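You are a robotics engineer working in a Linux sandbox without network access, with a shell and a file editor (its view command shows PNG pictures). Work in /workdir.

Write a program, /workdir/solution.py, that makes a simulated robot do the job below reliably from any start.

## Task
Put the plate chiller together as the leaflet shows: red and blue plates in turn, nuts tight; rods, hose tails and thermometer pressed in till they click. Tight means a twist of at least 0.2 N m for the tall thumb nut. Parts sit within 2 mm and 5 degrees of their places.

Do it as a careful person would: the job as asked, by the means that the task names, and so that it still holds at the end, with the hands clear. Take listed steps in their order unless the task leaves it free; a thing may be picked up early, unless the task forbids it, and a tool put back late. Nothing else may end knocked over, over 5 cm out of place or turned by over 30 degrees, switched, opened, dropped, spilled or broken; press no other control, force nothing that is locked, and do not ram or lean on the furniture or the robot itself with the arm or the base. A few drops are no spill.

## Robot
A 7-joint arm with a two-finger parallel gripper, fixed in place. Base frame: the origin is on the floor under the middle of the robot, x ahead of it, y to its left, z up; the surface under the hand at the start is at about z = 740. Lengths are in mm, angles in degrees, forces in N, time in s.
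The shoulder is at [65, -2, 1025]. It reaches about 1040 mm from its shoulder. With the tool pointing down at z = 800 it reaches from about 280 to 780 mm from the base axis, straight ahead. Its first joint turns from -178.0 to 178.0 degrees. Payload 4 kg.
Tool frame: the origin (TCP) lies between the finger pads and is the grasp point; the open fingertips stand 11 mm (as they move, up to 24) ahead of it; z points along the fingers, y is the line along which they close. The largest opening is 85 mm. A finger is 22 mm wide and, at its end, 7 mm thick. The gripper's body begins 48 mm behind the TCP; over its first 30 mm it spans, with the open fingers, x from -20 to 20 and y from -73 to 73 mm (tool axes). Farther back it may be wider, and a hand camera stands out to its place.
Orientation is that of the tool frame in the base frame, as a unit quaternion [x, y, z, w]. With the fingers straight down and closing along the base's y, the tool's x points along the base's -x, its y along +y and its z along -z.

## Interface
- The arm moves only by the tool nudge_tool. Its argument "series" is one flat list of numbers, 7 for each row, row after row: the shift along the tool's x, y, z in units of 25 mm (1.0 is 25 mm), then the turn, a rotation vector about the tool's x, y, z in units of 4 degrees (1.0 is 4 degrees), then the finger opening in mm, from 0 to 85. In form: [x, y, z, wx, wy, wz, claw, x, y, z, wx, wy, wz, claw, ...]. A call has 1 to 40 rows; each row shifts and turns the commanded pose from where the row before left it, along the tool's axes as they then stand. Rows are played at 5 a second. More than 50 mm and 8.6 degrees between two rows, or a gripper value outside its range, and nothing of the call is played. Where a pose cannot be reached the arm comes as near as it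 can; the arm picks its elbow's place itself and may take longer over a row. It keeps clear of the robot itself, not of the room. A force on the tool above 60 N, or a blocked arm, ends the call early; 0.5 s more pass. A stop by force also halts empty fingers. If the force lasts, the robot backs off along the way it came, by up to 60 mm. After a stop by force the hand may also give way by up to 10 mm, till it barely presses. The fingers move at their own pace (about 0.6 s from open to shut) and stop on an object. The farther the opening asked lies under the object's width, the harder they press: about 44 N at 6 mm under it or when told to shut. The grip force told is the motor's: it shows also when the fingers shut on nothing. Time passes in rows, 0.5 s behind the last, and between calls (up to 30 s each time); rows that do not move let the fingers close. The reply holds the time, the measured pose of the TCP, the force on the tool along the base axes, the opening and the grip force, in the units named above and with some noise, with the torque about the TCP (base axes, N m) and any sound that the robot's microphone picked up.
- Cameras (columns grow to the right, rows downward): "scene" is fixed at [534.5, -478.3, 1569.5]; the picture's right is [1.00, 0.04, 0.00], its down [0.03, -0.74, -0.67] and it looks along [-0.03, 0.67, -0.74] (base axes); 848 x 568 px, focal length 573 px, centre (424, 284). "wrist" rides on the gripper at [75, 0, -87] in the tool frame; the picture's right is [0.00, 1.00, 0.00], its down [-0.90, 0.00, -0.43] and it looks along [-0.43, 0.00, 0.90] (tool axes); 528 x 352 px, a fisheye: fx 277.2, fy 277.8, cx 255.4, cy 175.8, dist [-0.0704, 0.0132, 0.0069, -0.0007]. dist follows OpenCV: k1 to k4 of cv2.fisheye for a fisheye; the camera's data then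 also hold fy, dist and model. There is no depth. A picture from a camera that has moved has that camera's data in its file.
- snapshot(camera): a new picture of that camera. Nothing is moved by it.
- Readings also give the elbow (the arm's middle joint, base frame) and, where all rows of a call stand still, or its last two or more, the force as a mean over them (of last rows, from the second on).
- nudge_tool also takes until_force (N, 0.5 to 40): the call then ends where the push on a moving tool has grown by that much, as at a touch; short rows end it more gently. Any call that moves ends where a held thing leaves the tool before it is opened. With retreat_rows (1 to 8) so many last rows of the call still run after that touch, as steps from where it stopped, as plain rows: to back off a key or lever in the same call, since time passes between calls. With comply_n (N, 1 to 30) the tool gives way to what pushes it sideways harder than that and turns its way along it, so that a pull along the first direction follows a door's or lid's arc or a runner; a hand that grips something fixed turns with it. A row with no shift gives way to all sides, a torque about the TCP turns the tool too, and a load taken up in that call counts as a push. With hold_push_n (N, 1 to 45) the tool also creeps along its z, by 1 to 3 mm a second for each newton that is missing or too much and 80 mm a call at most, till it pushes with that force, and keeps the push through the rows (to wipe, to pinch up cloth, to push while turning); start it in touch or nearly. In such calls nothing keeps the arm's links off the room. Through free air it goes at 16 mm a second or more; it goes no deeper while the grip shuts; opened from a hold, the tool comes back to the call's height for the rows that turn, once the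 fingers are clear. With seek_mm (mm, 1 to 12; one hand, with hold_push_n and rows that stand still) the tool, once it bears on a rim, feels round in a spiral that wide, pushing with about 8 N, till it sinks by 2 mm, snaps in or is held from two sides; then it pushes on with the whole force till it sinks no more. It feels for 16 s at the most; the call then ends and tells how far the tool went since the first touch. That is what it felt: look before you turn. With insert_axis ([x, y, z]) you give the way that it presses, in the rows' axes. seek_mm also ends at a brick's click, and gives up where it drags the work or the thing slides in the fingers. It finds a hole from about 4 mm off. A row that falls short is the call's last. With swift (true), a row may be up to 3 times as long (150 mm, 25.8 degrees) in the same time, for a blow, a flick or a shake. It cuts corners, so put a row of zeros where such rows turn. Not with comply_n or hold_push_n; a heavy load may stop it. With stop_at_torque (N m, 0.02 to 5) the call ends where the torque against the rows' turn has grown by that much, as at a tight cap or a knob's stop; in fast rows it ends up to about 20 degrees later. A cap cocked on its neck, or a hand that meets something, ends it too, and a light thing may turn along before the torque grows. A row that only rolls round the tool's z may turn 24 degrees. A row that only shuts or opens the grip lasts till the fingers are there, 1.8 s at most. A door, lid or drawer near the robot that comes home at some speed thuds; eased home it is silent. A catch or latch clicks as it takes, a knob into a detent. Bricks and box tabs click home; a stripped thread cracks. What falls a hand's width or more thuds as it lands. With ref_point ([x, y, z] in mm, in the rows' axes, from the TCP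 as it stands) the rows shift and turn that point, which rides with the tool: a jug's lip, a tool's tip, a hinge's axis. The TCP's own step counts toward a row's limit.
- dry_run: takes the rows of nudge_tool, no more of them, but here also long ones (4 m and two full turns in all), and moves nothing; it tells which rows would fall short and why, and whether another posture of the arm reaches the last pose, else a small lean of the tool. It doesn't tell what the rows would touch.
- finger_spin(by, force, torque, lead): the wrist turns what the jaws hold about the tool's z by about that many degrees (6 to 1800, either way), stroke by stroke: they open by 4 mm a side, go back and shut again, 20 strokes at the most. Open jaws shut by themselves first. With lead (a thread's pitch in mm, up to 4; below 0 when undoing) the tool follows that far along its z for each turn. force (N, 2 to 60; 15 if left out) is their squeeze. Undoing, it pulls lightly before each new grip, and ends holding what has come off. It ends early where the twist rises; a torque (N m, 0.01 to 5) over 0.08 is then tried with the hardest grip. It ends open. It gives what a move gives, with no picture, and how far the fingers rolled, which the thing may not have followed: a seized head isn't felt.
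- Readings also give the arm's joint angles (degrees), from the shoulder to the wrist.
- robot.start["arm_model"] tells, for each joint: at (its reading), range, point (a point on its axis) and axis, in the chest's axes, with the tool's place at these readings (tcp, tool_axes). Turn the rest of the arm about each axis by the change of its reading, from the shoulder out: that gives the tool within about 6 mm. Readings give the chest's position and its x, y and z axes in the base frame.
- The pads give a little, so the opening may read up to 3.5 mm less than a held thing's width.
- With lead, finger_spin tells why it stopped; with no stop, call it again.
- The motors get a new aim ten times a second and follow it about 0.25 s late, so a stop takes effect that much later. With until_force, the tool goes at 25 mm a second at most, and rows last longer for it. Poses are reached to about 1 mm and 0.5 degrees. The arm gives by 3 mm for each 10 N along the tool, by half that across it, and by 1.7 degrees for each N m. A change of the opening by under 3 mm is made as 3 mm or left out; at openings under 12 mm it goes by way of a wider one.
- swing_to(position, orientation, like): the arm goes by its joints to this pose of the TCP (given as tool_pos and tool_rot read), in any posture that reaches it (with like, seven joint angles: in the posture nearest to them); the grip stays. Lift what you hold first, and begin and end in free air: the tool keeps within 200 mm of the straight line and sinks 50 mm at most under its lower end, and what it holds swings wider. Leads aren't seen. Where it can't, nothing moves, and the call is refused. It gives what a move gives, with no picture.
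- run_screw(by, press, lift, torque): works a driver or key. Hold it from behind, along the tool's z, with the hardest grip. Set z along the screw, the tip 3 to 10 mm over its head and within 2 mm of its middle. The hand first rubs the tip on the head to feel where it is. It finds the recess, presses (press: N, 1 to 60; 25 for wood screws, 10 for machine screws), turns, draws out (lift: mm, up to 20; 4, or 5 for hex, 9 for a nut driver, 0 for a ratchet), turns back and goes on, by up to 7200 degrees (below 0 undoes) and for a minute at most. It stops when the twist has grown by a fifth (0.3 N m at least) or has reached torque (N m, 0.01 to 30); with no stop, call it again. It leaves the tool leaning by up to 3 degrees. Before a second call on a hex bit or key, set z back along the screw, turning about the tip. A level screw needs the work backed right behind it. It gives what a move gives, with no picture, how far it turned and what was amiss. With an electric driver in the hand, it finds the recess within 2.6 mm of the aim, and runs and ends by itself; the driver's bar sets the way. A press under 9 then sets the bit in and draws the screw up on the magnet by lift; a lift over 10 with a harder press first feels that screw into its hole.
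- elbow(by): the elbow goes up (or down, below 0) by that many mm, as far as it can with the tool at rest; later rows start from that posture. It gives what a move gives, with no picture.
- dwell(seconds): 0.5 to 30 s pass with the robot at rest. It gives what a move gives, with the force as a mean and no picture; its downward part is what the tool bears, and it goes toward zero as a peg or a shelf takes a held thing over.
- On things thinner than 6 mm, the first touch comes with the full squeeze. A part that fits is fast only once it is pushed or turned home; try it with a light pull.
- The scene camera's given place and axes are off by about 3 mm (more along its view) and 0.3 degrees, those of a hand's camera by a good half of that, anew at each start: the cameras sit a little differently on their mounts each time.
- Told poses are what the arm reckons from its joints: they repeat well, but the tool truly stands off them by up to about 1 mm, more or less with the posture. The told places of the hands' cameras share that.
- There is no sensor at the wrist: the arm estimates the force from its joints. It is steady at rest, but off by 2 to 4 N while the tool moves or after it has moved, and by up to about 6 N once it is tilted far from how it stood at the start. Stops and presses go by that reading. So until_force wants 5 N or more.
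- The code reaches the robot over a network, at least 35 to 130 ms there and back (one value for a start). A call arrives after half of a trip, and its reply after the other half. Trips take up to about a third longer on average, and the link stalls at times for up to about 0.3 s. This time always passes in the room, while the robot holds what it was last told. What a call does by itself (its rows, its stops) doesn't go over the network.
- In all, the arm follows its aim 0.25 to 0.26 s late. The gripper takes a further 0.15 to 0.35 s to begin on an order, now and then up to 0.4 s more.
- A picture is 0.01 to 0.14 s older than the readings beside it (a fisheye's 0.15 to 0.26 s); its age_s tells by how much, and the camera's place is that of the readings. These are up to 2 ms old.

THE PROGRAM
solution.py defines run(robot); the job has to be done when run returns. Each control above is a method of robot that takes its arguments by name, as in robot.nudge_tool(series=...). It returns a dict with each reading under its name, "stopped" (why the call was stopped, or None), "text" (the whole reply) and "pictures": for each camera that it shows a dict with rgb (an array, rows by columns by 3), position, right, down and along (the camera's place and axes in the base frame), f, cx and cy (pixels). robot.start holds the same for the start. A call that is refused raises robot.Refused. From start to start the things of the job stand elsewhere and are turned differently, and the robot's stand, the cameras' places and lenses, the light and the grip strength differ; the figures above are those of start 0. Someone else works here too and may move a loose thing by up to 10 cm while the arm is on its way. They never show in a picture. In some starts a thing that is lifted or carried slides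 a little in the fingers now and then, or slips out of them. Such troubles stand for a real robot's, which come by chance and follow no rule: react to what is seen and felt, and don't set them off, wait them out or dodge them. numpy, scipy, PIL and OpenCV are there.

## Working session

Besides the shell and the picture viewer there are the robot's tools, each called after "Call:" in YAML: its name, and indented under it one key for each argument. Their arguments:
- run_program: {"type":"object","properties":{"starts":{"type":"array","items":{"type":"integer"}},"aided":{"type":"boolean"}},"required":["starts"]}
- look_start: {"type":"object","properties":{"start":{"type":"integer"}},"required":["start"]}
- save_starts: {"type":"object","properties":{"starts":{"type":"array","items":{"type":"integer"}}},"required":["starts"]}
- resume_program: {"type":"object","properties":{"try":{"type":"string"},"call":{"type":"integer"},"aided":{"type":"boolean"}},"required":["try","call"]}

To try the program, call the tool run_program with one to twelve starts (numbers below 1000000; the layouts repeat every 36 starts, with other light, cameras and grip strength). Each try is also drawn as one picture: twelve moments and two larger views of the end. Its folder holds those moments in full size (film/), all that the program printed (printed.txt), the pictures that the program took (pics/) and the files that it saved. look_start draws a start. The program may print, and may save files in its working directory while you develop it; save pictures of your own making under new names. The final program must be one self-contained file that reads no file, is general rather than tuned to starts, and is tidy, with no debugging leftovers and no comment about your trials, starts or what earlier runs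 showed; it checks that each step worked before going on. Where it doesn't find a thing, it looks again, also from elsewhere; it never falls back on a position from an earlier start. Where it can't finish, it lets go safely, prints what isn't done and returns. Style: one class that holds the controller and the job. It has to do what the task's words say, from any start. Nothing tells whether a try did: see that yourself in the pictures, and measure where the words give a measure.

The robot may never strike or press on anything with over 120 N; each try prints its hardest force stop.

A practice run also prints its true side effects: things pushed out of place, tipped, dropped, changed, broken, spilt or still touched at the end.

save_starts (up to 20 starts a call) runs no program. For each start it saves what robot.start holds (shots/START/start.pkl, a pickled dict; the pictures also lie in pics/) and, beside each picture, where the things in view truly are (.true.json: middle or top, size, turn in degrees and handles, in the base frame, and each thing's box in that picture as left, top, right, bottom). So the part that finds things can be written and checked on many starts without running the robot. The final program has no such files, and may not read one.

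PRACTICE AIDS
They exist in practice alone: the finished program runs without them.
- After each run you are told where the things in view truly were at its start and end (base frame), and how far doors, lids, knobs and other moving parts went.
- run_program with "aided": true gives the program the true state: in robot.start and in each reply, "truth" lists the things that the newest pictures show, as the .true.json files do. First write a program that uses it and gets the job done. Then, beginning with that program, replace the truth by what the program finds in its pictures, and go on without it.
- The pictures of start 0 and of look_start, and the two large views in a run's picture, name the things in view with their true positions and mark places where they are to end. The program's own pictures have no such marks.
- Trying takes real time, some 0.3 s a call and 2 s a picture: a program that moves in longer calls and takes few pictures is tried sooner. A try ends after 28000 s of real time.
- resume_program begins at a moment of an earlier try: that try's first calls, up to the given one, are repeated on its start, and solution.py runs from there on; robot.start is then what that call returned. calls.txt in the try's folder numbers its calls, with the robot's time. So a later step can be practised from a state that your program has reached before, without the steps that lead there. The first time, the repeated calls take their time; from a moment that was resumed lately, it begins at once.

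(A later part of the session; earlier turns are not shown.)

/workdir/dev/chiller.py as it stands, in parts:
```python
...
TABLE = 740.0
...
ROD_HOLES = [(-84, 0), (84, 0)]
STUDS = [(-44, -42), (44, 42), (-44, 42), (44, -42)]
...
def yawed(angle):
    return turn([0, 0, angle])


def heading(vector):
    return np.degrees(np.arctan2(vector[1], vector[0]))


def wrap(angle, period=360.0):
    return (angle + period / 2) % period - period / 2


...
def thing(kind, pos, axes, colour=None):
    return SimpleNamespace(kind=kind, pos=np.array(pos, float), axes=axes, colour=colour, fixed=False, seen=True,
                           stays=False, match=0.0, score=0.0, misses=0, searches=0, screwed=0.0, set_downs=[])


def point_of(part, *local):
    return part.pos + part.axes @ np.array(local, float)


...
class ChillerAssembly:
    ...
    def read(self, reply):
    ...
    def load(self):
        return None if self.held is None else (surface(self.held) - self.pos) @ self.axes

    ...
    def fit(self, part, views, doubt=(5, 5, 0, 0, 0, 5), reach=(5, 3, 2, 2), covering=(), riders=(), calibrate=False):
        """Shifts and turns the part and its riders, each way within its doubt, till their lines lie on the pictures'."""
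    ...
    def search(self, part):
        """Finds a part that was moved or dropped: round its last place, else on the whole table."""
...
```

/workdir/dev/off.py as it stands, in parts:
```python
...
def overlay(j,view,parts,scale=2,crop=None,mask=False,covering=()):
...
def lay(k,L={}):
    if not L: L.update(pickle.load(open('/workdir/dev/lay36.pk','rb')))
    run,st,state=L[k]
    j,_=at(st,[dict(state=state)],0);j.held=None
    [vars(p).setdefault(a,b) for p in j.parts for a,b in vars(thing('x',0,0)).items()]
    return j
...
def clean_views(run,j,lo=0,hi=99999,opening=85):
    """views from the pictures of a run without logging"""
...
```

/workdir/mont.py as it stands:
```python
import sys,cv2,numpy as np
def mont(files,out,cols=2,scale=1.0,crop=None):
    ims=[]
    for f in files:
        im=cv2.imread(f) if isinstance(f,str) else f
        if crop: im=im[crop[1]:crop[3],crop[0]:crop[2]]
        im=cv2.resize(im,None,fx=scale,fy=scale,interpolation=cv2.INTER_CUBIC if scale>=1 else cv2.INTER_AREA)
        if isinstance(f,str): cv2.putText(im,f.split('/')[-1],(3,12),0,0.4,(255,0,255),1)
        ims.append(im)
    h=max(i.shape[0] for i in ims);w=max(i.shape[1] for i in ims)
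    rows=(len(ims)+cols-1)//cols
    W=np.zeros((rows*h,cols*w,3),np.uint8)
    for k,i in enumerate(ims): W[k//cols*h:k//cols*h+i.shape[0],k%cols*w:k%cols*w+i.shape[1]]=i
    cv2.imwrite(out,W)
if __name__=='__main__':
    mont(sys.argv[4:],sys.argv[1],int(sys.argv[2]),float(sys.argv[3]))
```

Call:
run_program:
  starts: [172,173,174,175,176,177,178,179,180,181,182,183]

```text
start 172: the program ran to its end; ended at 1841 s after 1117 calls; force stops 0; side effects: none; picture: runs/029_start172/film.png
truly, at the start (base frame, mm): chiller base middle [510.0, 432.0, 782.0], turned -30.0 degrees; red gasket plate middle [81.0, 571.0, 756.0], turned -42.0 degrees; red gasket plate middle [138.0, 635.0, 756.0], turned -42.0 degrees; red gasket plate middle [196.0, 699.0, 756.0], turned -42.0 degrees; red gasket plate middle [253.0, 764.0, 756.0], turned -42.0 degrees; blue gasket plate middle [590.0, 71.0, 756.0], turned -37.0 degrees; blue gasket plate middle [643.0, 140.0, 756.0], turned -37.0 degrees; blue gasket plate middle [695.0, 208.0, 756.0], turned -37.0 degrees; blue gasket plate middle [747.0, 276.0, 756.0], turned -37.0 degrees; black pressure plate middle [294.0, 394.0, 754.0], turned -46.0 degrees; brass guide rod middle [410.0, 323.0, 791.0], turned -45.0 degrees; brass guide rod middle [503.0, 229.0, 791.0], turned -45.0 degrees; tall thumb nut middle [377.0, 641.0, 753.0], turned -178.0 degrees; tall thumb nut middle [153.0, 438.0, 753.0], turned 23.0 degrees; tall thumb nut middle [809.0, 378.0, 753.0], turned -37.0 degrees; tall thumb nut middle [414.0, 552.0, 753.0], turned 132.0 degrees
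truly, at the end (base frame, mm): chiller base middle [510.0, 432.0, 782.0], turned -30.0 degrees; red gasket plate middle [509.0, 432.0, 782.0], turned 150.0 degrees; red gasket plate middle [510.0, 432.0, 774.0], turned 150.0 degrees; red gasket plate middle [509.0, 431.0, 757.0], turned 150.0 degrees; red gasket plate middle [510.0, 431.0, 765.0], turned 150.0 degrees; blue gasket plate middle [510.0, 431.0, 778.0], turned -31.0 degrees; blue gasket plate middle [509.0, 432.0, 761.0], turned -30.0 degrees; blue gasket plate middle [510.0, 431.0, 770.0], turned -30.0 degrees; black pressure plate middle [509.0, 433.0, 802.0], turned 150.0 degrees; brass guide rod middle [582.0, 389.0, 782.0], turned -39.0 degrees; brass guide rod middle [437.0, 474.0, 782.0], turned -20.0 degrees; tall thumb nut middle [526.0, 373.0, 812.0], turned 57.0 degrees; tall thumb nut middle [569.0, 446.0, 812.0], turned -98.0 degrees; tall thumb nut middle [493.0, 490.0, 812.0], turned -111.0 degrees; tall thumb nut middle [450.0, 418.0, 812.0], turned 15.0 degrees; red hose tail middle [446.0, 453.0, 824.0], turned -28.0 degrees
The plate chiller is put together.

start 173: the program ran to its end; ended at 1720 s after 1082 calls; force stops 0; side effects: none; picture: runs/029_start173/film.png
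truly, at the start (base frame, mm): chiller base middle [281.0, -440.0, 782.0], turned -130.0 degrees; red gasket plate middle [458.0, -127.0, 756.0], turned -119.0 degrees; red gasket plate middle [533.0, -170.0, 756.0], turned -119.0 degrees; red gasket plate middle [608.0, -212.0, 756.0], turned -119.0 degrees; red gasket plate middle [683.0, -254.0, 756.0], turned -119.0 degrees; blue gasket plate middle [-89.0, -525.0, 756.0], turned -135.0 degrees; blue gasket plate middle [-28.0, -586.0, 756.0], turned -135.0 degrees; blue gasket plate middle [32.0, -647.0, 756.0], turned -135.0 degrees; blue gasket plate middle [92.0, -708.0, 756.0], turned -135.0 degrees; black pressure plate middle [239.0, -230.0, 754.0], turned -141.0 degrees; brass guide rod middle [134.0, -384.0, 791.0], turned -135.0 degrees; brass guide rod middle [40.0, -477.0, 791.0], turned -135.0 degrees; tall thumb nut middle [347.0, -533.0, 753.0], turned 18.0 degrees; tall thumb nut middle [401.0, -338.0, 753.0], turned -160.0 degrees; tall thumb nut middle [142.0, -517.0, 753.0], turned -64.0 degrees; tall thumb nut middle [36.0, -334.0, 753.0], turned -140.0 degrees
truly, at the end (base frame, mm): chiller base middle [281.0, -440.0, 782.0], turned -130.0 degrees; red gasket plate middle [281.0, -439.0, 782.0], turned 50.0 degrees; red gasket plate middle [282.0, -440.0, 774.0], turned 50.0 degrees; red gasket plate middle [281.0, -439.0, 765.0], turned 50.0 degrees; red gasket plate middle [281.0, -439.0, 757.0], turned 50.0 degrees; blue gasket plate middle [281.0, -440.0, 786.0], turned -130.0 degrees; blue gasket plate middle [281.0, -441.0, 778.0], turned -130.0 degrees; blue gasket plate middle [281.0, -441.0, 770.0], turned -130.0 degrees; blue gasket plate middle [281.0, -441.0, 761.0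], turned -130.0 degrees; black pressure plate middle [281.0, -440.0, 802.0], turned -130.0 degrees; brass guide rod middle [227.0, -504.0, 782.0], turned -141.0 degrees; brass guide rod middle [335.0, -376.0, 782.0], turned -99.0 degrees; tall thumb nut middle [342.0, -433.0, 812.0], turned -133.0 degrees; tall thumb nut middle [277.0, -379.0, 812.0], turned 81.0 degrees; tall thumb nut middle [221.0, -446.0, 812.0], turned -138.0 degrees; tall thumb nut middle [285.0, -501.0, 812.0], turned 112.0 degrees
The plate chiller is put together.

start 174: the program ran to its end; ended at 1958 s after 1187 calls; force stops 0; side effects: none; picture: runs/029_start174/film.png
truly, at the start (base frame, mm): chiller base middle [474.0, 460.0, 782.0], turned -45.0 degrees; red gasket plate middle [151.0, 598.0, 756.0], turned -40.0 degrees; red gasket plate middle [206.0, 664.0, 756.0], turned -40.0 degrees; red gasket plate middle [262.0, 729.0, 756.0], turned -40.0 degrees; red gasket plate middle [318.0, 795.0, 756.0], turned -40.0 degrees; blue gasket plate middle [593.0, 44.0, 756.0], turned -34.0 degrees; blue gasket plate middle [642.0, 115.0, 756.0], turned -34.0 degrees; blue gasket plate middle [690.0, 186.0, 756.0], turned -34.0 degrees; blue gasket plate middle [739.0, 257.0, 756.0], turned -34.0 degrees; black pressure plate middle [289.0, 417.0, 754.0], turned -42.0 degrees; brass guide rod middle [410.0, 323.0, 791.0], turned -45.0 degrees; brass guide rod middle [503.0, 229.0, 791.0], turned -45.0 degrees; tall thumb nut middle [586.0, 352.0, 753.0], turned -12.0 degrees; tall thumb nut middle [434.0, 626.0, 753.0], turned -11.0 degrees; tall thumb nut middle [304.0, 540.0, 753.0], turned 143.0 degrees; tall thumb nut middle [572.0, 505.0, 753.0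], turned 15.0 degrees
truly, at the end (base frame, mm): chiller base middle [473.0, 460.0, 782.0], turned -45.0 degrees; red gasket plate middle [473.0, 461.0, 782.0], turned -45.0 degrees; red gasket plate middle [473.0, 461.0, 757.0], turned -45.0 degrees; red gasket plate middle [473.0, 461.0, 765.0], turned -45.0 degrees; red gasket plate middle [474.0, 461.0, 774.0], turned -45.0 degrees; blue gasket plate middle [473.0, 461.0, 786.0], turned 135.0 degrees; blue gasket plate middle [473.0, 460.0, 778.0], turned 135.0 degrees; blue gasket plate middle [473.0, 461.0, 770.0], turned 135.0 degrees; blue gasket plate middle [473.0, 461.0, 761.0], turned 135.0 degrees; black pressure plate middle [473.0, 461.0, 802.0], turned -45.0 degrees; brass guide rod middle [533.0, 401.0, 782.0], turned -45.0 degrees; brass guide rod middle [414.0, 519.0, 782.0], turned -15.0 degrees; tall thumb nut middle [413.0, 461.0, 812.0], turned -53.0 degrees; tall thumb nut middle [472.0, 521.0, 812.0], turned -157.0 degrees; tall thumb nut middle [534.0, 459.0, 812.0], turned 18.0 degrees; tall thumb nut middle [475.0, 399.0, 812.0], turned -113.0 degrees
Trying again: the thermometer slipped out of the fingers.
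The plate chiller is put together.

start 175: the program ran to its end; ended at 1804 s after 1113 calls; force stops 0; side effects: none; picture: runs/029_start175/film.png
truly, at the start (base frame, mm): chiller base middle [536.0, 318.0, 782.0], turned 121.0 degrees; red gasket plate middle [211.0, 443.0, 756.0], turned -24.0 degrees; red gasket plate middle [246.0, 522.0, 756.0], turned -24.0 degrees; red gasket plate middle [281.0, 600.0, 756.0], turned -24.0 degrees; red gasket plate middle [316.0, 679.0, 756.0], turned -24.0 degrees; blue gasket plate middle [695.0, -90.0, 756.0], turned -36.0 degrees; blue gasket plate middle [745.0, -20.0, 756.0], turned -36.0 degrees; blue gasket plate middle [795.0, 50.0, 756.0], turned -36.0 degrees; blue gasket plate middle [845.0, 119.0, 756.0], turned -36.0 degrees; black pressure plate middle [310.0, 215.0, 754.0], turned -44.0 degrees; brass guide rod middle [445.0, 146.0, 791.0], turned -45.0 degrees; brass guide rod middle [539.0, 53.0, 791.0], turned -45.0 degrees; tall thumb nut middle [337.0, 325.0, 753.0], turned 21.0 degrees; tall thumb nut middle [447.0, 504.0, 753.0], turned -73.0 degrees; tall thumb nut middle [614.0, 152.0, 753.0], turned -99.0 degrees; tall thumb nut middle [737.0, 243.0, 753.0], turned 56.0 degrees
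truly, at the end (base frame, mm): chiller base middle [536.0, 318.0, 782.0], turned 121.0 degrees; red gasket plate middle [536.0, 319.0, 782.0], turned -59.0 degrees; red gasket plate middle [536.0, 319.0, 774.0], turned -59.0 degrees; red gasket plate middle [535.0, 319.0, 757.0], turned -59.0 degrees; red gasket plate middle [536.0, 319.0, 765.0], turned -59.0 degrees; blue gasket plate middle [535.0, 319.0, 786.0], turned 121.0 degrees; blue gasket plate middle [536.0, 319.0, 761.0], turned 121.0 degrees; blue gasket plate middle [535.0, 319.0, 778.0], turned 121.0 degrees; blue gasket plate middle [535.0, 319.0, 770.0], turned 121.0 degrees; black pressure plate middle [536.0, 319.0, 802.0], turned 121.0 degrees; brass guide rod middle [492.0, 390.0, 782.0], turned 1.0 degrees; tall thumb nut middle [594.0, 302.0, 812.0], turned -114.0 degrees; tall thumb nut middle [522.0, 259.0, 812.0], turned 123.0 degrees; tall thumb nut middle [477.0, 334.0, 812.0], turned -179.0 degrees; tall thumb nut middle [549.0, 378.0, 812.0], turned -54.0 degrees; red hose tail middle [581.0, 272.0, 824.0], turned -29.0 degrees
The plate chiller is put together.

start 176: the program ran to its end; ended at 1796 s after 1135 calls; force stops 0; side effects: none; picture: runs/029_start176/film.png
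truly, at the start (base frame, mm): chiller base middle [567.0, 233.0, 782.0], turned 41.0 degrees; red gasket plate middle [149.0, 374.0, 756.0], turned -43.0 degrees; red gasket plate middle [208.0, 437.0, 756.0], turned -43.0 degrees; red gasket plate middle [267.0, 499.0, 756.0], turned -43.0 degrees; red gasket plate middle [326.0, 562.0, 756.0], turned -43.0 degrees; blue gasket plate middle [635.0, -115.0, 756.0], turned -47.0 degrees; blue gasket plate middle [698.0, -56.0, 756.0], turned -47.0 degrees; blue gasket plate middle [761.0, 3.0, 756.0], turned -47.0 degrees; blue gasket plate middle [824.0, 62.0, 756.0], turned -47.0 degrees; black pressure plate middle [340.0, 185.0, 754.0], turned -42.0 degrees; brass guide rod middle [474.0, 120.0, 791.0], turned -44.0 degrees; brass guide rod middle [569.0, 28.0, 791.0], turned -44.0 degrees; tall thumb nut middle [415.0, 391.0, 753.0], turned -95.0 degrees; tall thumb nut middle [366.0, 303.0, 753.0], turned -147.0 degrees; tall thumb nut middle [833.0, 160.0, 753.0], turned 32.0 degrees; tall thumb nut middle [467.0, 419.0, 753.0], turned -157.0 degrees
truly, at the end (base frame, mm): chiller base middle [567.0, 233.0, 782.0], turned 41.0 degrees; red gasket plate middle [568.0, 233.0, 782.0], turned -139.0 degrees; red gasket plate middle [568.0, 234.0, 774.0], turned -139.0 degrees; red gasket plate middle [567.0, 234.0, 765.0], turned -139.0 degrees; red gasket plate middle [567.0, 234.0, 757.0], turned -139.0 degrees; blue gasket plate middle [567.0, 234.0, 778.0], turned 41.0 degrees; blue gasket plate middle [566.0, 233.0, 761.0], turned 41.0 degrees; blue gasket plate middle [567.0, 234.0, 770.0], turned 41.0 degrees; black pressure plate middle [568.0, 233.0, 802.0], turned 41.0 degrees; brass guide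 rod middle [503.0, 179.0, 782.0], turned -31.0 degrees; brass guide rod middle [631.0, 288.0, 782.0], turned -19.0 degrees; tall thumb nut middle [573.0, 294.0, 812.0], turned 109.0 degrees; tall thumb nut middle [561.0, 173.0, 812.0], turned 59.0 degrees; tall thumb nut middle [628.0, 230.0, 812.0], turned -25.0 degrees; tall thumb nut middle [506.0, 237.0, 812.0], turned 120.0 degrees; red hose tail middle [607.0, 286.0, 824.0], turned 99.0 degrees
Trying again: the blue gasket plate slipped out of the fingers.
Trying again: the red hose tail is not where it was.
The plate chiller is put together.

start 177: the program ran to its end; ended at 1791 s after 1147 calls; force stops 0; side effects: none; picture: runs/029_start177/film.png
truly, at the start (base frame, mm): chiller base middle [515.0, -55.0, 782.0], turned -91.0 degrees; red gasket plate middle [367.0, 285.0, 756.0], turned -81.0 degrees; red gasket plate middle [452.0, 298.0, 756.0], turned -81.0 degrees; red gasket plate middle [537.0, 310.0, 756.0], turned -81.0 degrees; red gasket plate middle [622.0, 323.0, 756.0], turned -81.0 degrees; blue gasket plate middle [412.0, -389.0, 756.0], turned -88.0 degrees; blue gasket plate middle [498.0, -386.0, 756.0], turned -88.0 degrees; blue gasket plate middle [584.0, -384.0, 756.0], turned -88.0 degrees; blue gasket plate middle [670.0, -381.0, 756.0], turned -88.0 degrees; black pressure plate middle [322.0, 23.0, 754.0], turned -88.0 degrees; brass guide rod middle [356.0, -123.0, 791.0], turned -91.0 degrees; brass guide rod middle [354.0, -255.0, 791.0], turned -91.0 degrees; tall thumb nut middle [546.0, 117.0, 753.0], turned -150.0 degrees; tall thumb nut middle [620.0, -245.0, 753.0], turned -175.0 degrees; tall thumb nut middle [485.0, 80.0, 753.0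], turned 139.0 degrees; tall thumb nut middle [640.0, -63.0, 753.0], turned -102.0 degrees
truly, at the end (base frame, mm): chiller base middle [515.0, -55.0, 782.0], turned -91.0 degrees; red gasket plate middle [515.0, -55.0, 782.0], turned 90.0 degrees; red gasket plate middle [515.0, -55.0, 774.0], turned 90.0 degrees; red gasket plate middle [515.0, -56.0, 765.0], turned 89.0 degrees; red gasket plate middle [515.0, -56.0, 757.0], turned 90.0 degrees; blue gasket plate middle [516.0, -54.0, 786.0], turned -91.0 degrees; blue gasket plate middle [516.0, -55.0, 778.0], turned -91.0 degrees; blue gasket plate middle [516.0, -55.0, 770.0], turned -91.0 degrees; blue gasket plate middle [516.0, -56.0, 761.0], turned -91.0 degrees; black pressure plate middle [516.0, -54.0, 802.0], turned 89.0 degrees; brass guide rod middle [514.0, -139.0, 782.0], turned -91.0 degrees; brass guide rod middle [516.0, 29.0, 782.0], turned -41.0 degrees; tall thumb nut middle [474.0, -11.0, 812.0], turned 103.0 degrees; tall thumb nut middle [558.0, -12.0, 812.0], turned 79.0 degrees; tall thumb nut middle [557.0, -100.0, 812.0], turned -44.0 degrees; tall thumb nut middle [473.0, -99.0, 812.0], turned 178.0 degrees
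Trying again: the blue gasket plate slipped out of the fingers.
The plate chiller is put together.

start 178: the program ran to its end; ended at 2288 s after 1300 calls; force stops 0; side effects: none; picture: runs/029_start178/film.png
truly, at the start (base frame, mm): chiller base middle [479.0, 338.0, 782.0], turned -46.0 degrees; red gasket plate middle [118.0, 463.0, 756.0], turned -46.0 degrees; red gasket plate middle [180.0, 523.0, 756.0], turned -46.0 degrees; red gasket plate middle [241.0, 583.0, 756.0], turned -46.0 degrees; red gasket plate middle [303.0, 643.0, 756.0], turned -46.0 degrees; blue gasket plate middle [671.0, 13.0, 756.0], turned -39.0 degrees; blue gasket plate middle [725.0, 80.0, 756.0], turned -39.0 degrees; blue gasket plate middle [778.0, 147.0, 756.0], turned -39.0 degrees; blue gasket plate middle [832.0, 214.0, 756.0], turned -39.0 degrees; black pressure plate middle [327.0, 298.0, 754.0], turned -44.0 degrees; brass guide rod middle [445.0, 217.0, 791.0], turned -45.0 degrees; brass guide rod middle [539.0, 123.0, 791.0], turned -45.0 degrees; tall thumb nut middle [381.0, 750.0, 753.0], turned -28.0 degrees; tall thumb nut middle [437.0, 523.0, 753.0], turned 139.0 degrees; tall thumb nut middle [593.0, 238.0, 753.0], turned -114.0 degrees; tall thumb nut middle [358.0, 481.0, 753.0], turned 103.0 degrees
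truly, at the end (base frame, mm): chiller base middle [479.0, 338.0, 782.0], turned -46.0 degrees; red gasket plate middle [478.0, 339.0, 782.0], turned 134.0 degrees; red gasket plate middle [479.0, 338.0, 774.0], turned 134.0 degrees; red gasket plate middle [479.0, 338.0, 765.0], turned 134.0 degrees; red gasket plate middle [479.0, 338.0, 757.0], turned 134.0 degrees; blue gasket plate middle [479.0, 339.0, 786.0], turned -46.0 degrees; blue gasket plate middle [479.0, 338.0, 778.0], turned -46.0 degrees; blue gasket plate middle [479.0, 338.0, 761.0], turned -46.0 degrees; blue gasket plate middle [479.0, 339.0, 770.0], turned -46.0 degrees; black pressure plate middle [479.0, 340.0, 802.0], turned 134.0 degrees; brass guide rod middle [537.0, 278.0, 782.0], turned -46.0 degrees; brass guide rod middle [421.0, 399.0, 782.0], turned -16.0 degrees; tall thumb nut middle [479.0, 399.0, 812.0], turned 117.0 degrees; tall thumb nut middle [479.0, 278.0, 812.0], turned -17.0 degrees; tall thumb nut middle [418.0, 341.0, 812.0], turned -166.0 degrees; tall thumb nut middle [540.0, 336.0, 812.0], turned -20.0 degrees
Trying again: the thumb nut is not where it was.
Trying again: the thumb nut is not where it was.
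The plate chiller is put together.

start 179: the program ran to its end; ended at 1800 s after 1106 calls; force stops 0; side effects: none; picture: runs/029_start179/film.png
truly, at the start (base frame, mm): chiller base middle [509.0, 283.0, 782.0], turned -45.0 degrees; red gasket plate middle [192.0, 407.0, 756.0], turned -25.0 degrees; red gasket plate middle [228.0, 485.0, 756.0], turned -25.0 degrees; red gasket plate middle [265.0, 563.0, 756.0], turned -25.0 degrees; red gasket plate middle [301.0, 641.0, 756.0], turned -25.0 degrees; blue gasket plate middle [616.0, -135.0, 756.0], turned -42.0 degrees; blue gasket plate middle [673.0, -71.0, 756.0], turned -42.0 degrees; blue gasket plate middle [730.0, -7.0, 756.0], turned -42.0 degrees; blue gasket plate middle [787.0, 58.0, 756.0], turned -42.0 degrees; black pressure plate middle [336.0, 238.0, 754.0], turned 131.0 degrees; brass guide rod middle [451.0, 95.0, 791.0], turned -44.0 degrees; brass guide rod middle [545.0, 3.0, 791.0], turned -44.0 degrees; tall thumb nut middle [464.0, 446.0, 753.0], turned 139.0 degrees; tall thumb nut middle [283.0, 154.0, 753.0], turned -42.0 degrees; tall thumb nut middle [720.0, 181.0, 753.0], turned 85.0 degrees; tall thumb nut middle [523.0, 127.0, 753.0], turned -136.0 degrees
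truly, at the end (base frame, mm): chiller base middle [510.0, 283.0, 782.0], turned -45.0 degrees; red gasket plate middle [510.0, 283.0, 774.0], turned 135.0 degrees; red gasket plate middle [510.0, 283.0, 765.0], turned 135.0 degrees; red gasket plate middle [510.0, 283.0, 757.0], turned 135.0 degrees; blue gasket plate middle [510.0, 283.0, 786.0], turned -45.0 degrees; blue gasket plate middle [510.0, 283.0, 778.0], turned -45.0 degrees; blue gasket plate middle [510.0, 283.0, 770.0], turned -45.0 degrees; blue gasket plate middle [510.0, 283.0, 761.0], turned -45.0 degrees; black pressure plate middle [509.0, 283.0, 802.0], turned 135.0 degrees; brass guide rod middle [569.0, 223.0, 782.0], turned -36.0 degrees; brass guide rod middle [451.0, 343.0, 782.0], turned -6.0 degrees; tall thumb nut middle [511.0, 222.0, 812.0], turned 14.0 degrees; tall thumb nut middle [571.0, 281.0, 812.0], turned -135.0 degrees; tall thumb nut middle [509.0, 344.0, 812.0], turned -13.0 degrees; tall thumb nut middle [449.0, 285.0, 812.0], turned 160.0 degrees; red hose tail middle [565.0, 248.0, 824.0], turned -1.0 degrees
Trying again: the thumb nut is not where it was.
The plate chiller is put together.

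start 180: the program ran to its end; ended at 1767 s after 1092 calls; force stops 0; side effects: none; picture: runs/029_start180/film.png
truly, at the start (base frame, mm): chiller base middle [504.0, 304.0, 782.0], turned -47.0 degrees; red gasket plate middle [126.0, 368.0, 756.0], turned -51.0 degrees; red gasket plate middle [193.0, 421.0, 756.0], turned -51.0 degrees; red gasket plate middle [260.0, 475.0, 756.0], turned -51.0 degrees; red gasket plate middle [327.0, 529.0, 756.0], turned -51.0 degrees; blue gasket plate middle [599.0, -123.0, 756.0], turned -46.0 degrees; blue gasket plate middle [661.0, -63.0, 756.0], turned -46.0 degrees; blue gasket plate middle [723.0, -4.0, 756.0], turned -46.0 degrees; blue gasket plate middle [786.0, 55.0, 756.0], turned -46.0 degrees; black pressure plate middle [339.0, 243.0, 754.0], turned -56.0 degrees; brass guide rod middle [467.0, 151.0, 791.0], turned -44.0 degrees; brass guide rod middle [562.0, 60.0, 791.0], turned -44.0 degrees; tall thumb nut middle [407.0, 596.0, 753.0], turned 97.0 degrees; tall thumb nut middle [469.0, 490.0, 753.0], turned 19.0 degrees; tall thumb nut middle [461.0, -15.0, 753.0], turned 174.0 degrees; tall thumb nut middle [805.0, 205.0, 753.0], turned 76.0 degrees
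truly, at the end (base frame, mm): chiller base middle [504.0, 303.0, 782.0], turned -47.0 degrees; red gasket plate middle [504.0, 304.0, 782.0], turned 133.0 degrees; red gasket plate middle [504.0, 303.0, 774.0], turned 133.0 degrees; red gasket plate middle [504.0, 304.0, 765.0], turned 132.0 degrees; red gasket plate middle [504.0, 303.0, 757.0], turned 133.0 degrees; blue gasket plate middle [504.0, 304.0, 786.0], turned -47.0 degrees; blue gasket plate middle [504.0, 303.0, 778.0], turned -47.0 degrees; blue gasket plate middle [505.0, 304.0, 770.0], turned -48.0 degrees; blue gasket plate middle [504.0, 303.0, 761.0], turned -47.0 degrees; black pressure plate middle [505.0, 305.0, 802.0], turned 133.0 degrees; brass guide rod middle [561.0, 242.0, 782.0], turned -37.0 degrees; brass guide rod middle [447.0, 365.0, 782.0], turned 2.0 degrees; tall thumb nut middle [503.0, 243.0, 812.0], turned -33.0 degrees; tall thumb nut middle [443.0, 307.0, 812.0], turned -121.0 degrees; tall thumb nut middle [565.0, 299.0, 812.0], turned 100.0 degrees; tall thumb nut middle [505.0, 364.0, 812.0], turned -32.0 degrees
Trying again: the blue hose tail is not where it was.
The plate chiller is put together.

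start 181: the program ran to its end; ended at 1772 s after 1102 calls; force stops 0; side effects: none; picture: runs/029_start181/film.png
truly, at the start (base frame, mm): chiller base middle [403.0, 389.0, 782.0], turned -45.0 degrees; red gasket plate middle [104.0, 547.0, 756.0], turned -46.0 degrees; red gasket plate middle [166.0, 607.0, 756.0], turned -46.0 degrees; red gasket plate middle [227.0, 667.0, 756.0], turned -46.0 degrees; red gasket plate middle [289.0, 727.0, 756.0], turned -46.0 degrees; blue gasket plate middle [533.0, 44.0, 756.0], turned -64.0 degrees; blue gasket plate middle [610.0, 81.0, 756.0], turned -64.0 degrees; blue gasket plate middle [688.0, 119.0, 756.0], turned -64.0 degrees; blue gasket plate middle [765.0, 156.0, 756.0], turned -64.0 degrees; black pressure plate middle [228.0, 375.0, 754.0], turned -43.0 degrees; brass guide rod middle [342.0, 235.0, 791.0], turned -45.0 degrees; brass guide rod middle [436.0, 142.0, 791.0], turned -45.0 degrees; tall thumb nut middle [431.0, 526.0, 753.0], turned -163.0 degrees; tall thumb nut middle [599.0, 390.0, 753.0], turned -119.0 degrees; tall thumb nut middle [473.0, 189.0, 753.0], turned 60.0 degrees; tall thumb nut middle [515.0, 401.0, 753.0], turned 131.0 degrees
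truly, at the end (base frame, mm): chiller base middle [403.0, 389.0, 782.0], turned -45.0 degrees; red gasket plate middle [404.0, 390.0, 782.0], turned -45.0 degrees; red gasket plate middle [402.0, 389.0, 774.0], turned -45.0 degrees; red gasket plate middle [403.0, 389.0, 757.0], turned -45.0 degrees; red gasket plate middle [403.0, 389.0, 765.0], turned -45.0 degrees; blue gasket plate middle [403.0, 390.0, 786.0], turned 135.0 degrees; blue gasket plate middle [403.0, 390.0, 778.0], turned 135.0 degrees; blue gasket plate middle [403.0, 389.0, 770.0], turned 135.0 degrees; blue gasket plate middle [402.0, 389.0, 761.0], turned 135.0 degrees; black pressure plate middle [403.0, 391.0, 802.0], turned -45.0 degrees; brass guide rod middle [463.0, 330.0, 782.0], turned -55.0 degrees; brass guide rod middle [344.0, 449.0, 782.0], turned -5.0 degrees; tall thumb nut middle [405.0, 328.0, 812.0], turned 62.0 degrees; tall thumb nut middle [402.0, 450.0, 812.0], turned 165.0 degrees; tall thumb nut middle [464.0, 388.0, 812.0], turned -24.0 degrees; tall thumb nut middle [343.0, 391.0, 812.0], turned 67.0 degrees
The plate chiller is put together.

start 182: the program ran to its end; ended at 1722 s after 1114 calls; force stops 0; side effects: none; picture: runs/029_start182/film.png
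truly, at the start (base frame, mm): chiller base middle [610.0, 90.0, 782.0], turned -90.0 degrees; red gasket plate middle [477.0, 443.0, 756.0], turned -95.0 degrees; red gasket plate middle [562.0, 436.0, 756.0], turned -95.0 degrees; red gasket plate middle [648.0, 428.0, 756.0], turned -95.0 degrees; red gasket plate middle [734.0, 421.0, 756.0], turned -95.0 degrees; blue gasket plate middle [500.0, -240.0, 756.0], turned -113.0 degrees; blue gasket plate middle [579.0, -273.0, 756.0], turned -113.0 degrees; blue gasket plate middle [659.0, -307.0, 756.0], turned -113.0 degrees; blue gasket plate middle [738.0, -340.0, 756.0], turned -113.0 degrees; black pressure plate middle [440.0, 185.0, 754.0], turned -90.0 degrees; brass guide rod middle [500.0, 28.0, 791.0], turned -92.0 degrees; brass guide rod middle [496.0, -104.0, 791.0], turned -92.0 degrees; tall thumb nut middle [386.0, 366.0, 753.0], turned 84.0 degrees; tall thumb nut middle [571.0, 224.0, 753.0], turned 124.0 degrees; tall thumb nut middle [374.0, 31.0, 753.0], turned 66.0 degrees; tall thumb nut middle [739.0, -49.0, 753.0], turned -54.0 degrees
truly, at the end (base frame, mm): chiller base middle [610.0, 90.0, 782.0], turned -90.0 degrees; red gasket plate middle [610.0, 91.0, 782.0], turned -90.0 degrees; red gasket plate middle [611.0, 90.0, 765.0], turned -90.0 degrees; red gasket plate middle [610.0, 90.0, 757.0], turned -90.0 degrees; red gasket plate middle [610.0, 91.0, 774.0], turned -90.0 degrees; blue gasket plate middle [610.0, 90.0, 778.0], turned 90.0 degrees; blue gasket plate middle [610.0, 89.0, 761.0], turned 90.0 degrees; blue gasket plate middle [610.0, 90.0, 770.0], turned 90.0 degrees; black pressure plate middle [610.0, 91.0, 802.0], turned -90.0 degrees; brass guide rod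 middle [610.0, 174.0, 782.0], turned -60.0 degrees; tall thumb nut middle [568.0, 134.0, 812.0], turned -61.0 degrees; tall thumb nut middle [568.0, 46.0, 812.0], turned -90.0 degrees; tall thumb nut middle [652.0, 46.0, 812.0], turned -34.0 degrees; tall thumb nut middle [652.0, 134.0, 812.0], turned -142.0 degrees; red hose tail middle [596.0, 155.0, 824.0], turned 94.0 degrees; blue hose tail middle [596.0, 27.0, 824.0], turned 41.0 degrees
The plate chiller is put together.

start 183: the program ran to its end; ended at 1895 s after 1150 calls; force stops 0; side effects: none; picture: runs/029_start183/film.png
truly, at the start (base frame, mm): chiller base middle [556.0, 295.0, 782.0], turned -45.0 degrees; red gasket plate middle [184.0, 366.0, 756.0], turned -48.0 degrees; red gasket plate middle [248.0, 423.0, 756.0], turned -48.0 degrees; red gasket plate middle [312.0, 481.0, 756.0], turned -48.0 degrees; red gasket plate middle [376.0, 538.0, 756.0], turned -48.0 degrees; blue gasket plate middle [651.0, -94.0, 756.0], turned -44.0 degrees; blue gasket plate middle [711.0, -33.0, 756.0], turned -44.0 degrees; blue gasket plate middle [771.0, 28.0, 756.0], turned -44.0 degrees; blue gasket plate middle [832.0, 90.0, 756.0], turned -44.0 degrees; black pressure plate middle [409.0, 258.0, 754.0], turned -46.0 degrees; brass guide rod middle [516.0, 146.0, 791.0], turned -45.0 degrees; brass guide rod middle [610.0, 52.0, 791.0], turned -45.0 degrees; tall thumb nut middle [648.0, 374.0, 753.0], turned -39.0 degrees; tall thumb nut middle [444.0, 577.0, 753.0], turned -52.0 degrees; tall thumb nut middle [920.0, 6.0, 753.0], turned 58.0 degrees; tall thumb nut middle [711.0, 267.0, 753.0], turned -98.0 degrees
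truly, at the end (base frame, mm): chiller base middle [556.0, 294.0, 782.0], turned -45.0 degrees; red gasket plate middle [556.0, 295.0, 782.0], turned 135.0 degrees; red gasket plate middle [556.0, 294.0, 774.0], turned 135.0 degrees; red gasket plate middle [556.0, 294.0, 765.0], turned 135.0 degrees; red gasket plate middle [556.0, 294.0, 757.0], turned 135.0 degrees; blue gasket plate middle [555.0, 295.0, 786.0], turned -45.0 degrees; blue gasket plate middle [556.0, 295.0, 778.0], turned -45.0 degrees; blue gasket plate middle [556.0, 294.0, 761.0], turned -45.0 degrees; blue gasket plate middle [556.0, 295.0, 770.0], turned -45.0 degrees; black pressure plate middle [556.0, 296.0, 802.0], turned -45.0 degrees; brass guide rod middle [615.0, 235.0, 782.0], turned -35.0 degrees; tall thumb nut middle [495.0, 296.0, 812.0], turned -82.0 degrees; tall thumb nut middle [617.0, 293.0, 812.0], turned 172.0 degrees; tall thumb nut middle [555.0, 355.0, 812.0], turned -67.0 degrees; tall thumb nut middle [557.0, 234.0, 812.0], turned -122.0 degrees; red hose tail middle [611.0, 260.0, 824.0], turned 154.0 degrees
Trying again: the blue hose tail slipped out of the fingers.
The plate chiller is put together.
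```

```bash
cd /workdir; ls runs/029_start180 runs/029_start180/film; ls shots | head -3; python3 - <<'E'
import json,glob
f=sorted(glob.glob('/workdir/shots/*/pics/*true.json'))[0];d=json.load(open(f));print(f);print(json.dumps(d)[:900])
E
ls runs/029_start180/pics | tail -3; ls runs/029_start180/pics | grep -c true
```

```text
runs/029_start180:
calls.txt
film
film.png
pics
printed.txt
solution.py

runs/029_start180/film:
00_0s.png
01_49s.png
02_109s.png
03_173s.png
04_280s.png
05_436s.png
06_603s.png
07_826s.png
08_1020s.png
09_1263s.png
10_1481s.png
11_1767s.png
0
1
10
/workdir/shots/0/pics/000_scene.true.json
{"time_s": 0.0, "things": [{"name": "chiller base", "centre": [504.0, 304.0, 782.0], "size": [200.0, 112.0, 83.0], "yaw": -47.0, "tilt": 0, "foot_top_z": [740.0, 823.0], "box": [369, 218, 478, 313]}, {"name": "red gasket plate", "centre": [126.0, 368.0, 756.0], "size": [182.0, 56.0, 4.0], "yaw": -51.0, "tilt": 0, "foot_top_z": [754.0, 758.0], "box": [210, 211, 271, 270]}, {"name": "red gasket plate", "centre": [193.0, 422.0, 756.0], "size": [182.0, 56.0, 4.0], "yaw": -51.0, "tilt": 0, "foot_top_z": [754.0, 758.0], "box": [247, 196, 309, 252]}, {"name": "red gasket plate", "centre": [260.0, 475.0, 756.0], "size": [182.0, 56.0, 4.0], "yaw": -51.0, "tilt": 0, "foot_top_z": [754.0, 758.0], "box": [282, 181, 345, 234]}, {"name": "red gasket plate", "centre": [327.0, 529.0, 756.0], "size": [182.0, 56.0, 4.0], "yaw": -51.0, "tilt": 0, "foot_top_z": [754.0, 758.0], "box": [316, 168, 379, 218]}, 
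981_wrist.png
997_wrist.json
997_wrist.png
0
```

View /workdir/runs/029_start180/film.png

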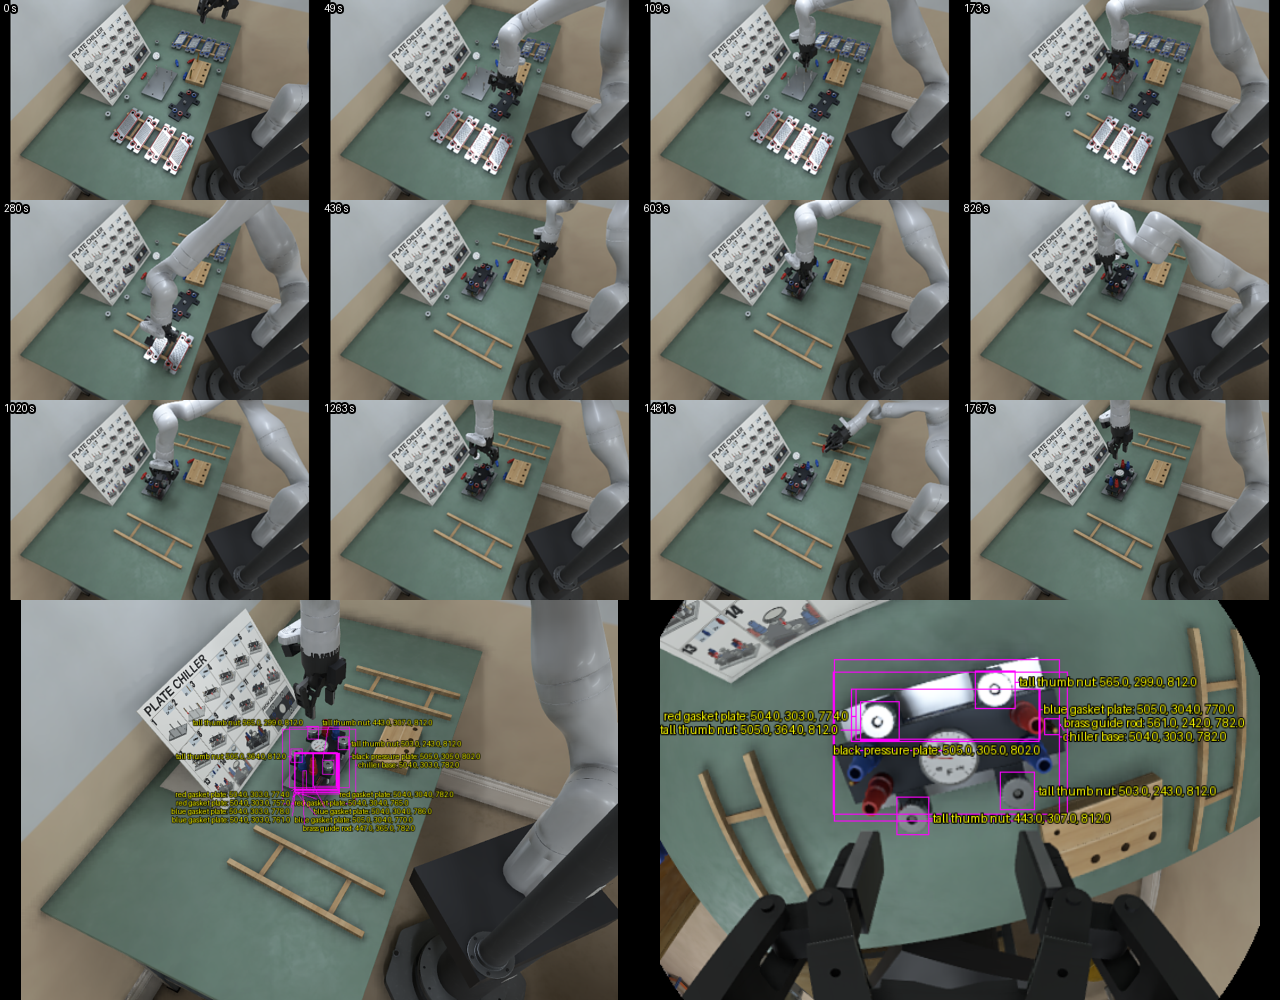

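```bash
cd /workdir; python3 - <<'E'
import re,glob,numpy as np
np.set_printoptions(precision=1,suppress=True)
for f in sorted(glob.glob('runs/0[12]*/log.txt')):
    T=open(f).read()
    m=re.search(r'sight_cover: base \[(.*?)\] y(\S+) .*?\| pressure plate \[(.*?)\] y(\S+) t',T)
    c=re.findall(r'check_seat: None d\[(.*?)\] pressure plate \[(.*?)\] y(\S+) t',T)
    if m:
        b,p=(np.array(m.group(i).split(),float) for i in (1,3));y=np.radians(float(m.group(2)))
        R=np.array([[np.cos(y),np.sin(y)],[-np.sin(y),np.cos(y)]])
        d=R@(p-b)[:2];d0=R@np.array(c[-1][0].split(),float)[:2] if c else None
        print(f.split('/')[1],'yaw %.0f'%np.degrees(y),'laid',d0,'after nuts',d,'%.1f'%np.hypot(*d),'dyaw %.1f'%((float(m.group(4))-float(m.group(2))+90)%180-90))
E
```

```text
016_start25 yaw 135 laid None after nuts [-0.6 -0.6] 0.9 dyaw 0.0
016_start26 yaw 137 laid None after nuts [-0.1 -0.1] 0.2 dyaw -0.1
016_start27 yaw 135 laid None after nuts [-0.2 -0.6] 0.7 dyaw 0.1
016_start3 yaw 135 laid None after nuts [ 0.4 -0.5] 0.6 dyaw 0.1
016_start32 yaw 41 laid None after nuts [-0.3 -0.2] 0.4 dyaw 0.0
016_start34 yaw 134 laid None after nuts [-0.5  0.1] 0.5 dyaw -0.3
018_start47 yaw 87 laid None after nuts [ 0.6 -1.1] 1.2 dyaw -0.3
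018_start51 yaw 98 laid None after nuts [ 0.3 -0.9] 1.0 dyaw -0.1
018_start59 yaw 48 laid None after nuts [ 0.6 -0.2] 0.6 dyaw 0.1
018_start65 yaw 50 laid None after nuts [ 0.4 -0.5] 0.7 dyaw -0.2
018_start66 yaw 135 laid None after nuts [ 0.6 -0.6] 0.8 dyaw -0.1
018_start67 yaw 121 laid None after nuts [ 0.5 -0.3] 0.6 dyaw -0.1
018_start71 yaw 135 laid None after nuts [ 0.6 -1.1] 1.3 dyaw 0.1
018_start78 yaw 132 laid None after nuts [ 0.6 -0.7] 0.9 dyaw -0.2
018_start85 yaw 162 laid None after nuts [0.2 0.3] 0.4 dyaw 0.0
018_start93 yaw 158 laid None after nuts [ 0.4 -0.1] 0.4 dyaw 0.3
019_start100 yaw 150 laid [0. 0.] after nuts [ 0.1 -0. ] 0.1 dyaw -0.3
019_start101 yaw 50 laid [0. 0.] after nuts [-0.3 -0.9] 0.9 dyaw -0.1
019_start103 yaw 121 laid [0.1 0.2] after nuts [0.2 0.3] 0.3 dyaw 0.0
019_start104 yaw 41 laid [ 0.2 -0.1] after nuts [-0.2 -0.6] 0.6 dyaw 0.2
019_start105 yaw 90 laid [-0.1 -0.1] after nuts [-0.3 -0.2] 0.4 dyaw 0.1
019_start106 yaw 134 laid [-0.1 -0. ] after nuts [-0.3 -0.2] 0.4 dyaw 0.0
019_start107 yaw 135 laid [ 0.1 -0.1] after nuts [-0.1 -0.8] 0.9 dyaw 0.1
019_start109 yaw 135 laid [-0.1  0.1] after nuts [ 0.1 -0. ] 0.1 dyaw 0.0
019_start110 yaw 90 laid [0.1 0.1] after nuts [0.1 0.1] 0.1 dyaw -0.1
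019_start111 yaw 135 laid [0. 0.] after nuts [-0.  -0.8] 0.8 dyaw 0.1
022_start124 yaw 135 laid [ 0.  -0.1] after nuts [ 0.4 -0.6] 0.7 dyaw -0.1
022_start125 yaw 135 laid [ 0.2 -0.1] after nuts [ 0.4 -0.7] 0.8 dyaw 0.0
022_start126 yaw 134 laid [0. 0.] after nuts [ 0.7 -0.6] 0.9 dyaw -0.1
022_start127 yaw 90 laid [-0.1 -0.1] after nuts [ 0.1 -0.9] 0.9 dyaw 0.0
022_start128 yaw 90 laid [-0.2 -0. ] after nuts [0. 0.] 0.0 dyaw -0.4
022_start129 yaw 158 laid [-0.1 -0.1] after nuts [ 0.1 -0.7] 0.7 dyaw 0.0
022_start130 yaw 135 laid [-0.1  0.1] after nuts [-0.1  0.1] 0.2 dyaw 0.1
022_start131 yaw 48 laid [0.2 0.1] after nuts [ 0.3 -0. ] 0.3 dyaw 0.1
022_start132 yaw 136 laid [-0.  -0.1] after nuts [ 0.2 -0.5] 0.5 dyaw 0.0
022_start133 yaw 135 laid [-0.  -0.1] after nuts [ 0.3 -1.1] 1.1 dyaw -0.1
022_start135 yaw 135 laid [ 0.1 -0. ] after nuts [ 0.6 -0.2] 0.7 dyaw -0.2
```

```bash
cd /workdir/dev; cat > _m1.py <<'E'
"""offset of the pressure plate from the studs, in the two pictures taken after the nuts"""
from off import *
from copy import copy
import sys
T={172:(509.6,431.8,-30,150,(509,433)),173:(281.2,-439.8,-130,-130,(281,-440)),174:(473.5,460,-45,-45,(473,461)),175:(535.6,318.3,121,121,(536,319)),176:(567,233.5,41,41,(568,233)),177:(515.3,-55.3,-91,89,(516,-54)),178:(479,338.4,-46,134,(479,340)),179:(510,283,-45,135,(509,283)),180:(504,303.3,-47,133,(505,305)),181:(403.4,389.3,-45,-45,(403,391)),182:(610,90,-90,-90,(610,91)),183:(556,294.4,-45,-45,(556,296))}
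import json
for s,(x,y,yaw,cy,c) in T.items():
    run='029_start%d'%s
    P=sorted(glob.glob(f'/workdir/runs/{run}/pics/*_wrist.json'),key=lambda f:int(os.path.basename(f).split('_')[0]))
    ns=[]
    for f in P:
        d=json.load(open(f));n=int(os.path.basename(f).split('_')[0]);e=np.array(d['position'])
        if n>600 and abs(e[2]-983)<8 and np.hypot(e[0]-x,e[1]-y)<70: ns.append(n)
    j=lay(s%36);j.mount=np.zeros(6)
    V=[clean_views(run,j,n,n)[0] for n in ns[:2]]
    base=thing('base',[x,y,TABLE],yawed(yaw));cov=thing('cover',point_of(base,0,0,48),yawed(cy))
    nuts=[thing('nut',point_of(base,*st,58),base.axes) for st in STUDS]
    rods=[thing('rod',point_of(base,*h,3.5),base.axes) for h in ROD_HOLES]
    j.parts=[base,cov]+nuts+rods;j.base=base
    for _ in range(3): j.fit(base,V,(2,2,1,0,0,1),(5,3,2,2),riders=nuts+[cov],calibrate=True)
    for _ in range(3):
        j.fit(nuts[0],V,(3,3,2,0,0,2),(3,2,2),riders=nuts[1:]);j.fit(cov,V,(3,3,2,0,0,2),(3,2,2));j.fit(base,V,(3,3,0,0,0,2),(3,2,2))
    nc=np.mean([n.pos for n in nuts],0)
    f=lambda v:'(%.2f %.2f)'%tuple(v[:2])
    print(s,ns,'truth',f(np.array(c)-[x,y]),'cover-nuts',f(cov.pos-nc),'cover-base',f(cov.pos-base.pos),'in part',f((cov.pos-nc)@base.axes),'yaw %.2f'%wrap(heading(cov.axes[:,0])-heading(nuts[0].axes[:,0]),180),'z %.1f'%(cov.pos[2]-TABLE),'m %.2f %.2f'%(cov.match,nuts[0].match))
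    if s==180: mont([overlay(j,v,[cov]+nuts,3,(cov.pos,(800,800))) for v in V],'/workdir/v/a.png',2)
E
python3 _m1.py
```

```text
172 [947, 952] truth (-0.60 1.20) cover-nuts (-0.69 1.02) cover-base (-0.48 1.11) in part (-1.11 0.53) yaw 0.06 z 47.5 m 0.61 0.57
173 [919, 925] truth (-0.20 -0.20) cover-nuts (0.35 0.03) cover-base (0.40 -0.25) in part (-0.25 0.25) yaw -0.20 z 47.5 m 0.62 0.57
174 [944, 949, 1234] truth (-0.50 1.00) cover-nuts (-0.46 1.21) cover-base (-0.32 1.18) in part (-1.18 0.54) yaw -0.05 z 47.4 m 0.60 0.58
175 [955, 958] truth (0.40 0.70) cover-nuts (0.14 0.69) cover-base (0.19 0.35) in part (0.52 -0.47) yaw 0.18 z 47.4 m 0.60 0.59
176 [929, 934] truth (1.00 -0.50) cover-nuts (1.21 -0.16) cover-base (1.18 -0.19) in part (0.81 -0.91) yaw -0.23 z 47.4 m 0.55 0.60
177 [1000, 1005] truth (0.70 1.30) cover-nuts (0.93 0.97) cover-base (0.98 1.06) in part (-0.98 0.92) yaw 0.01 z 47.7 m 0.63 0.58
178 [1105, 1111] truth (0.00 1.60) cover-nuts (-0.05 1.35) cover-base (0.07 1.40) in part (-1.01 0.89) yaw -0.18 z 47.2 m 0.57 0.57
179 [934, 939] truth (-1.00 0.00) cover-nuts (-0.57 0.25) cover-base (-0.50 0.30) in part (-0.58 -0.23) yaw -0.06 z 47.5 m 0.56 0.55
180 [897, 903] truth (1.00 1.70) cover-nuts (0.39 1.17) cover-base (0.54 1.24) in part (-0.60 1.08) yaw -0.08 z 47.6 m 0.56 0.57
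181 [916, 919] truth (-0.40 1.70) cover-nuts (-0.29 1.42) cover-base (-0.17 1.46) in part (-1.21 0.80) yaw 0.07 z 47.2 m 0.57 0.57
182 [945, 948, 1159] truth (0.00 1.00) cover-nuts (0.08 1.11) cover-base (0.30 1.27) in part (-1.11 0.08) yaw 0.01 z 47.6 m 0.62 0.60
183 [943, 948] truth (0.00 1.60) cover-nuts (-0.04 1.32) cover-base (0.11 1.43) in part (-0.96 0.90) yaw -0.20 z 47.7 m 0.57 0.57
```

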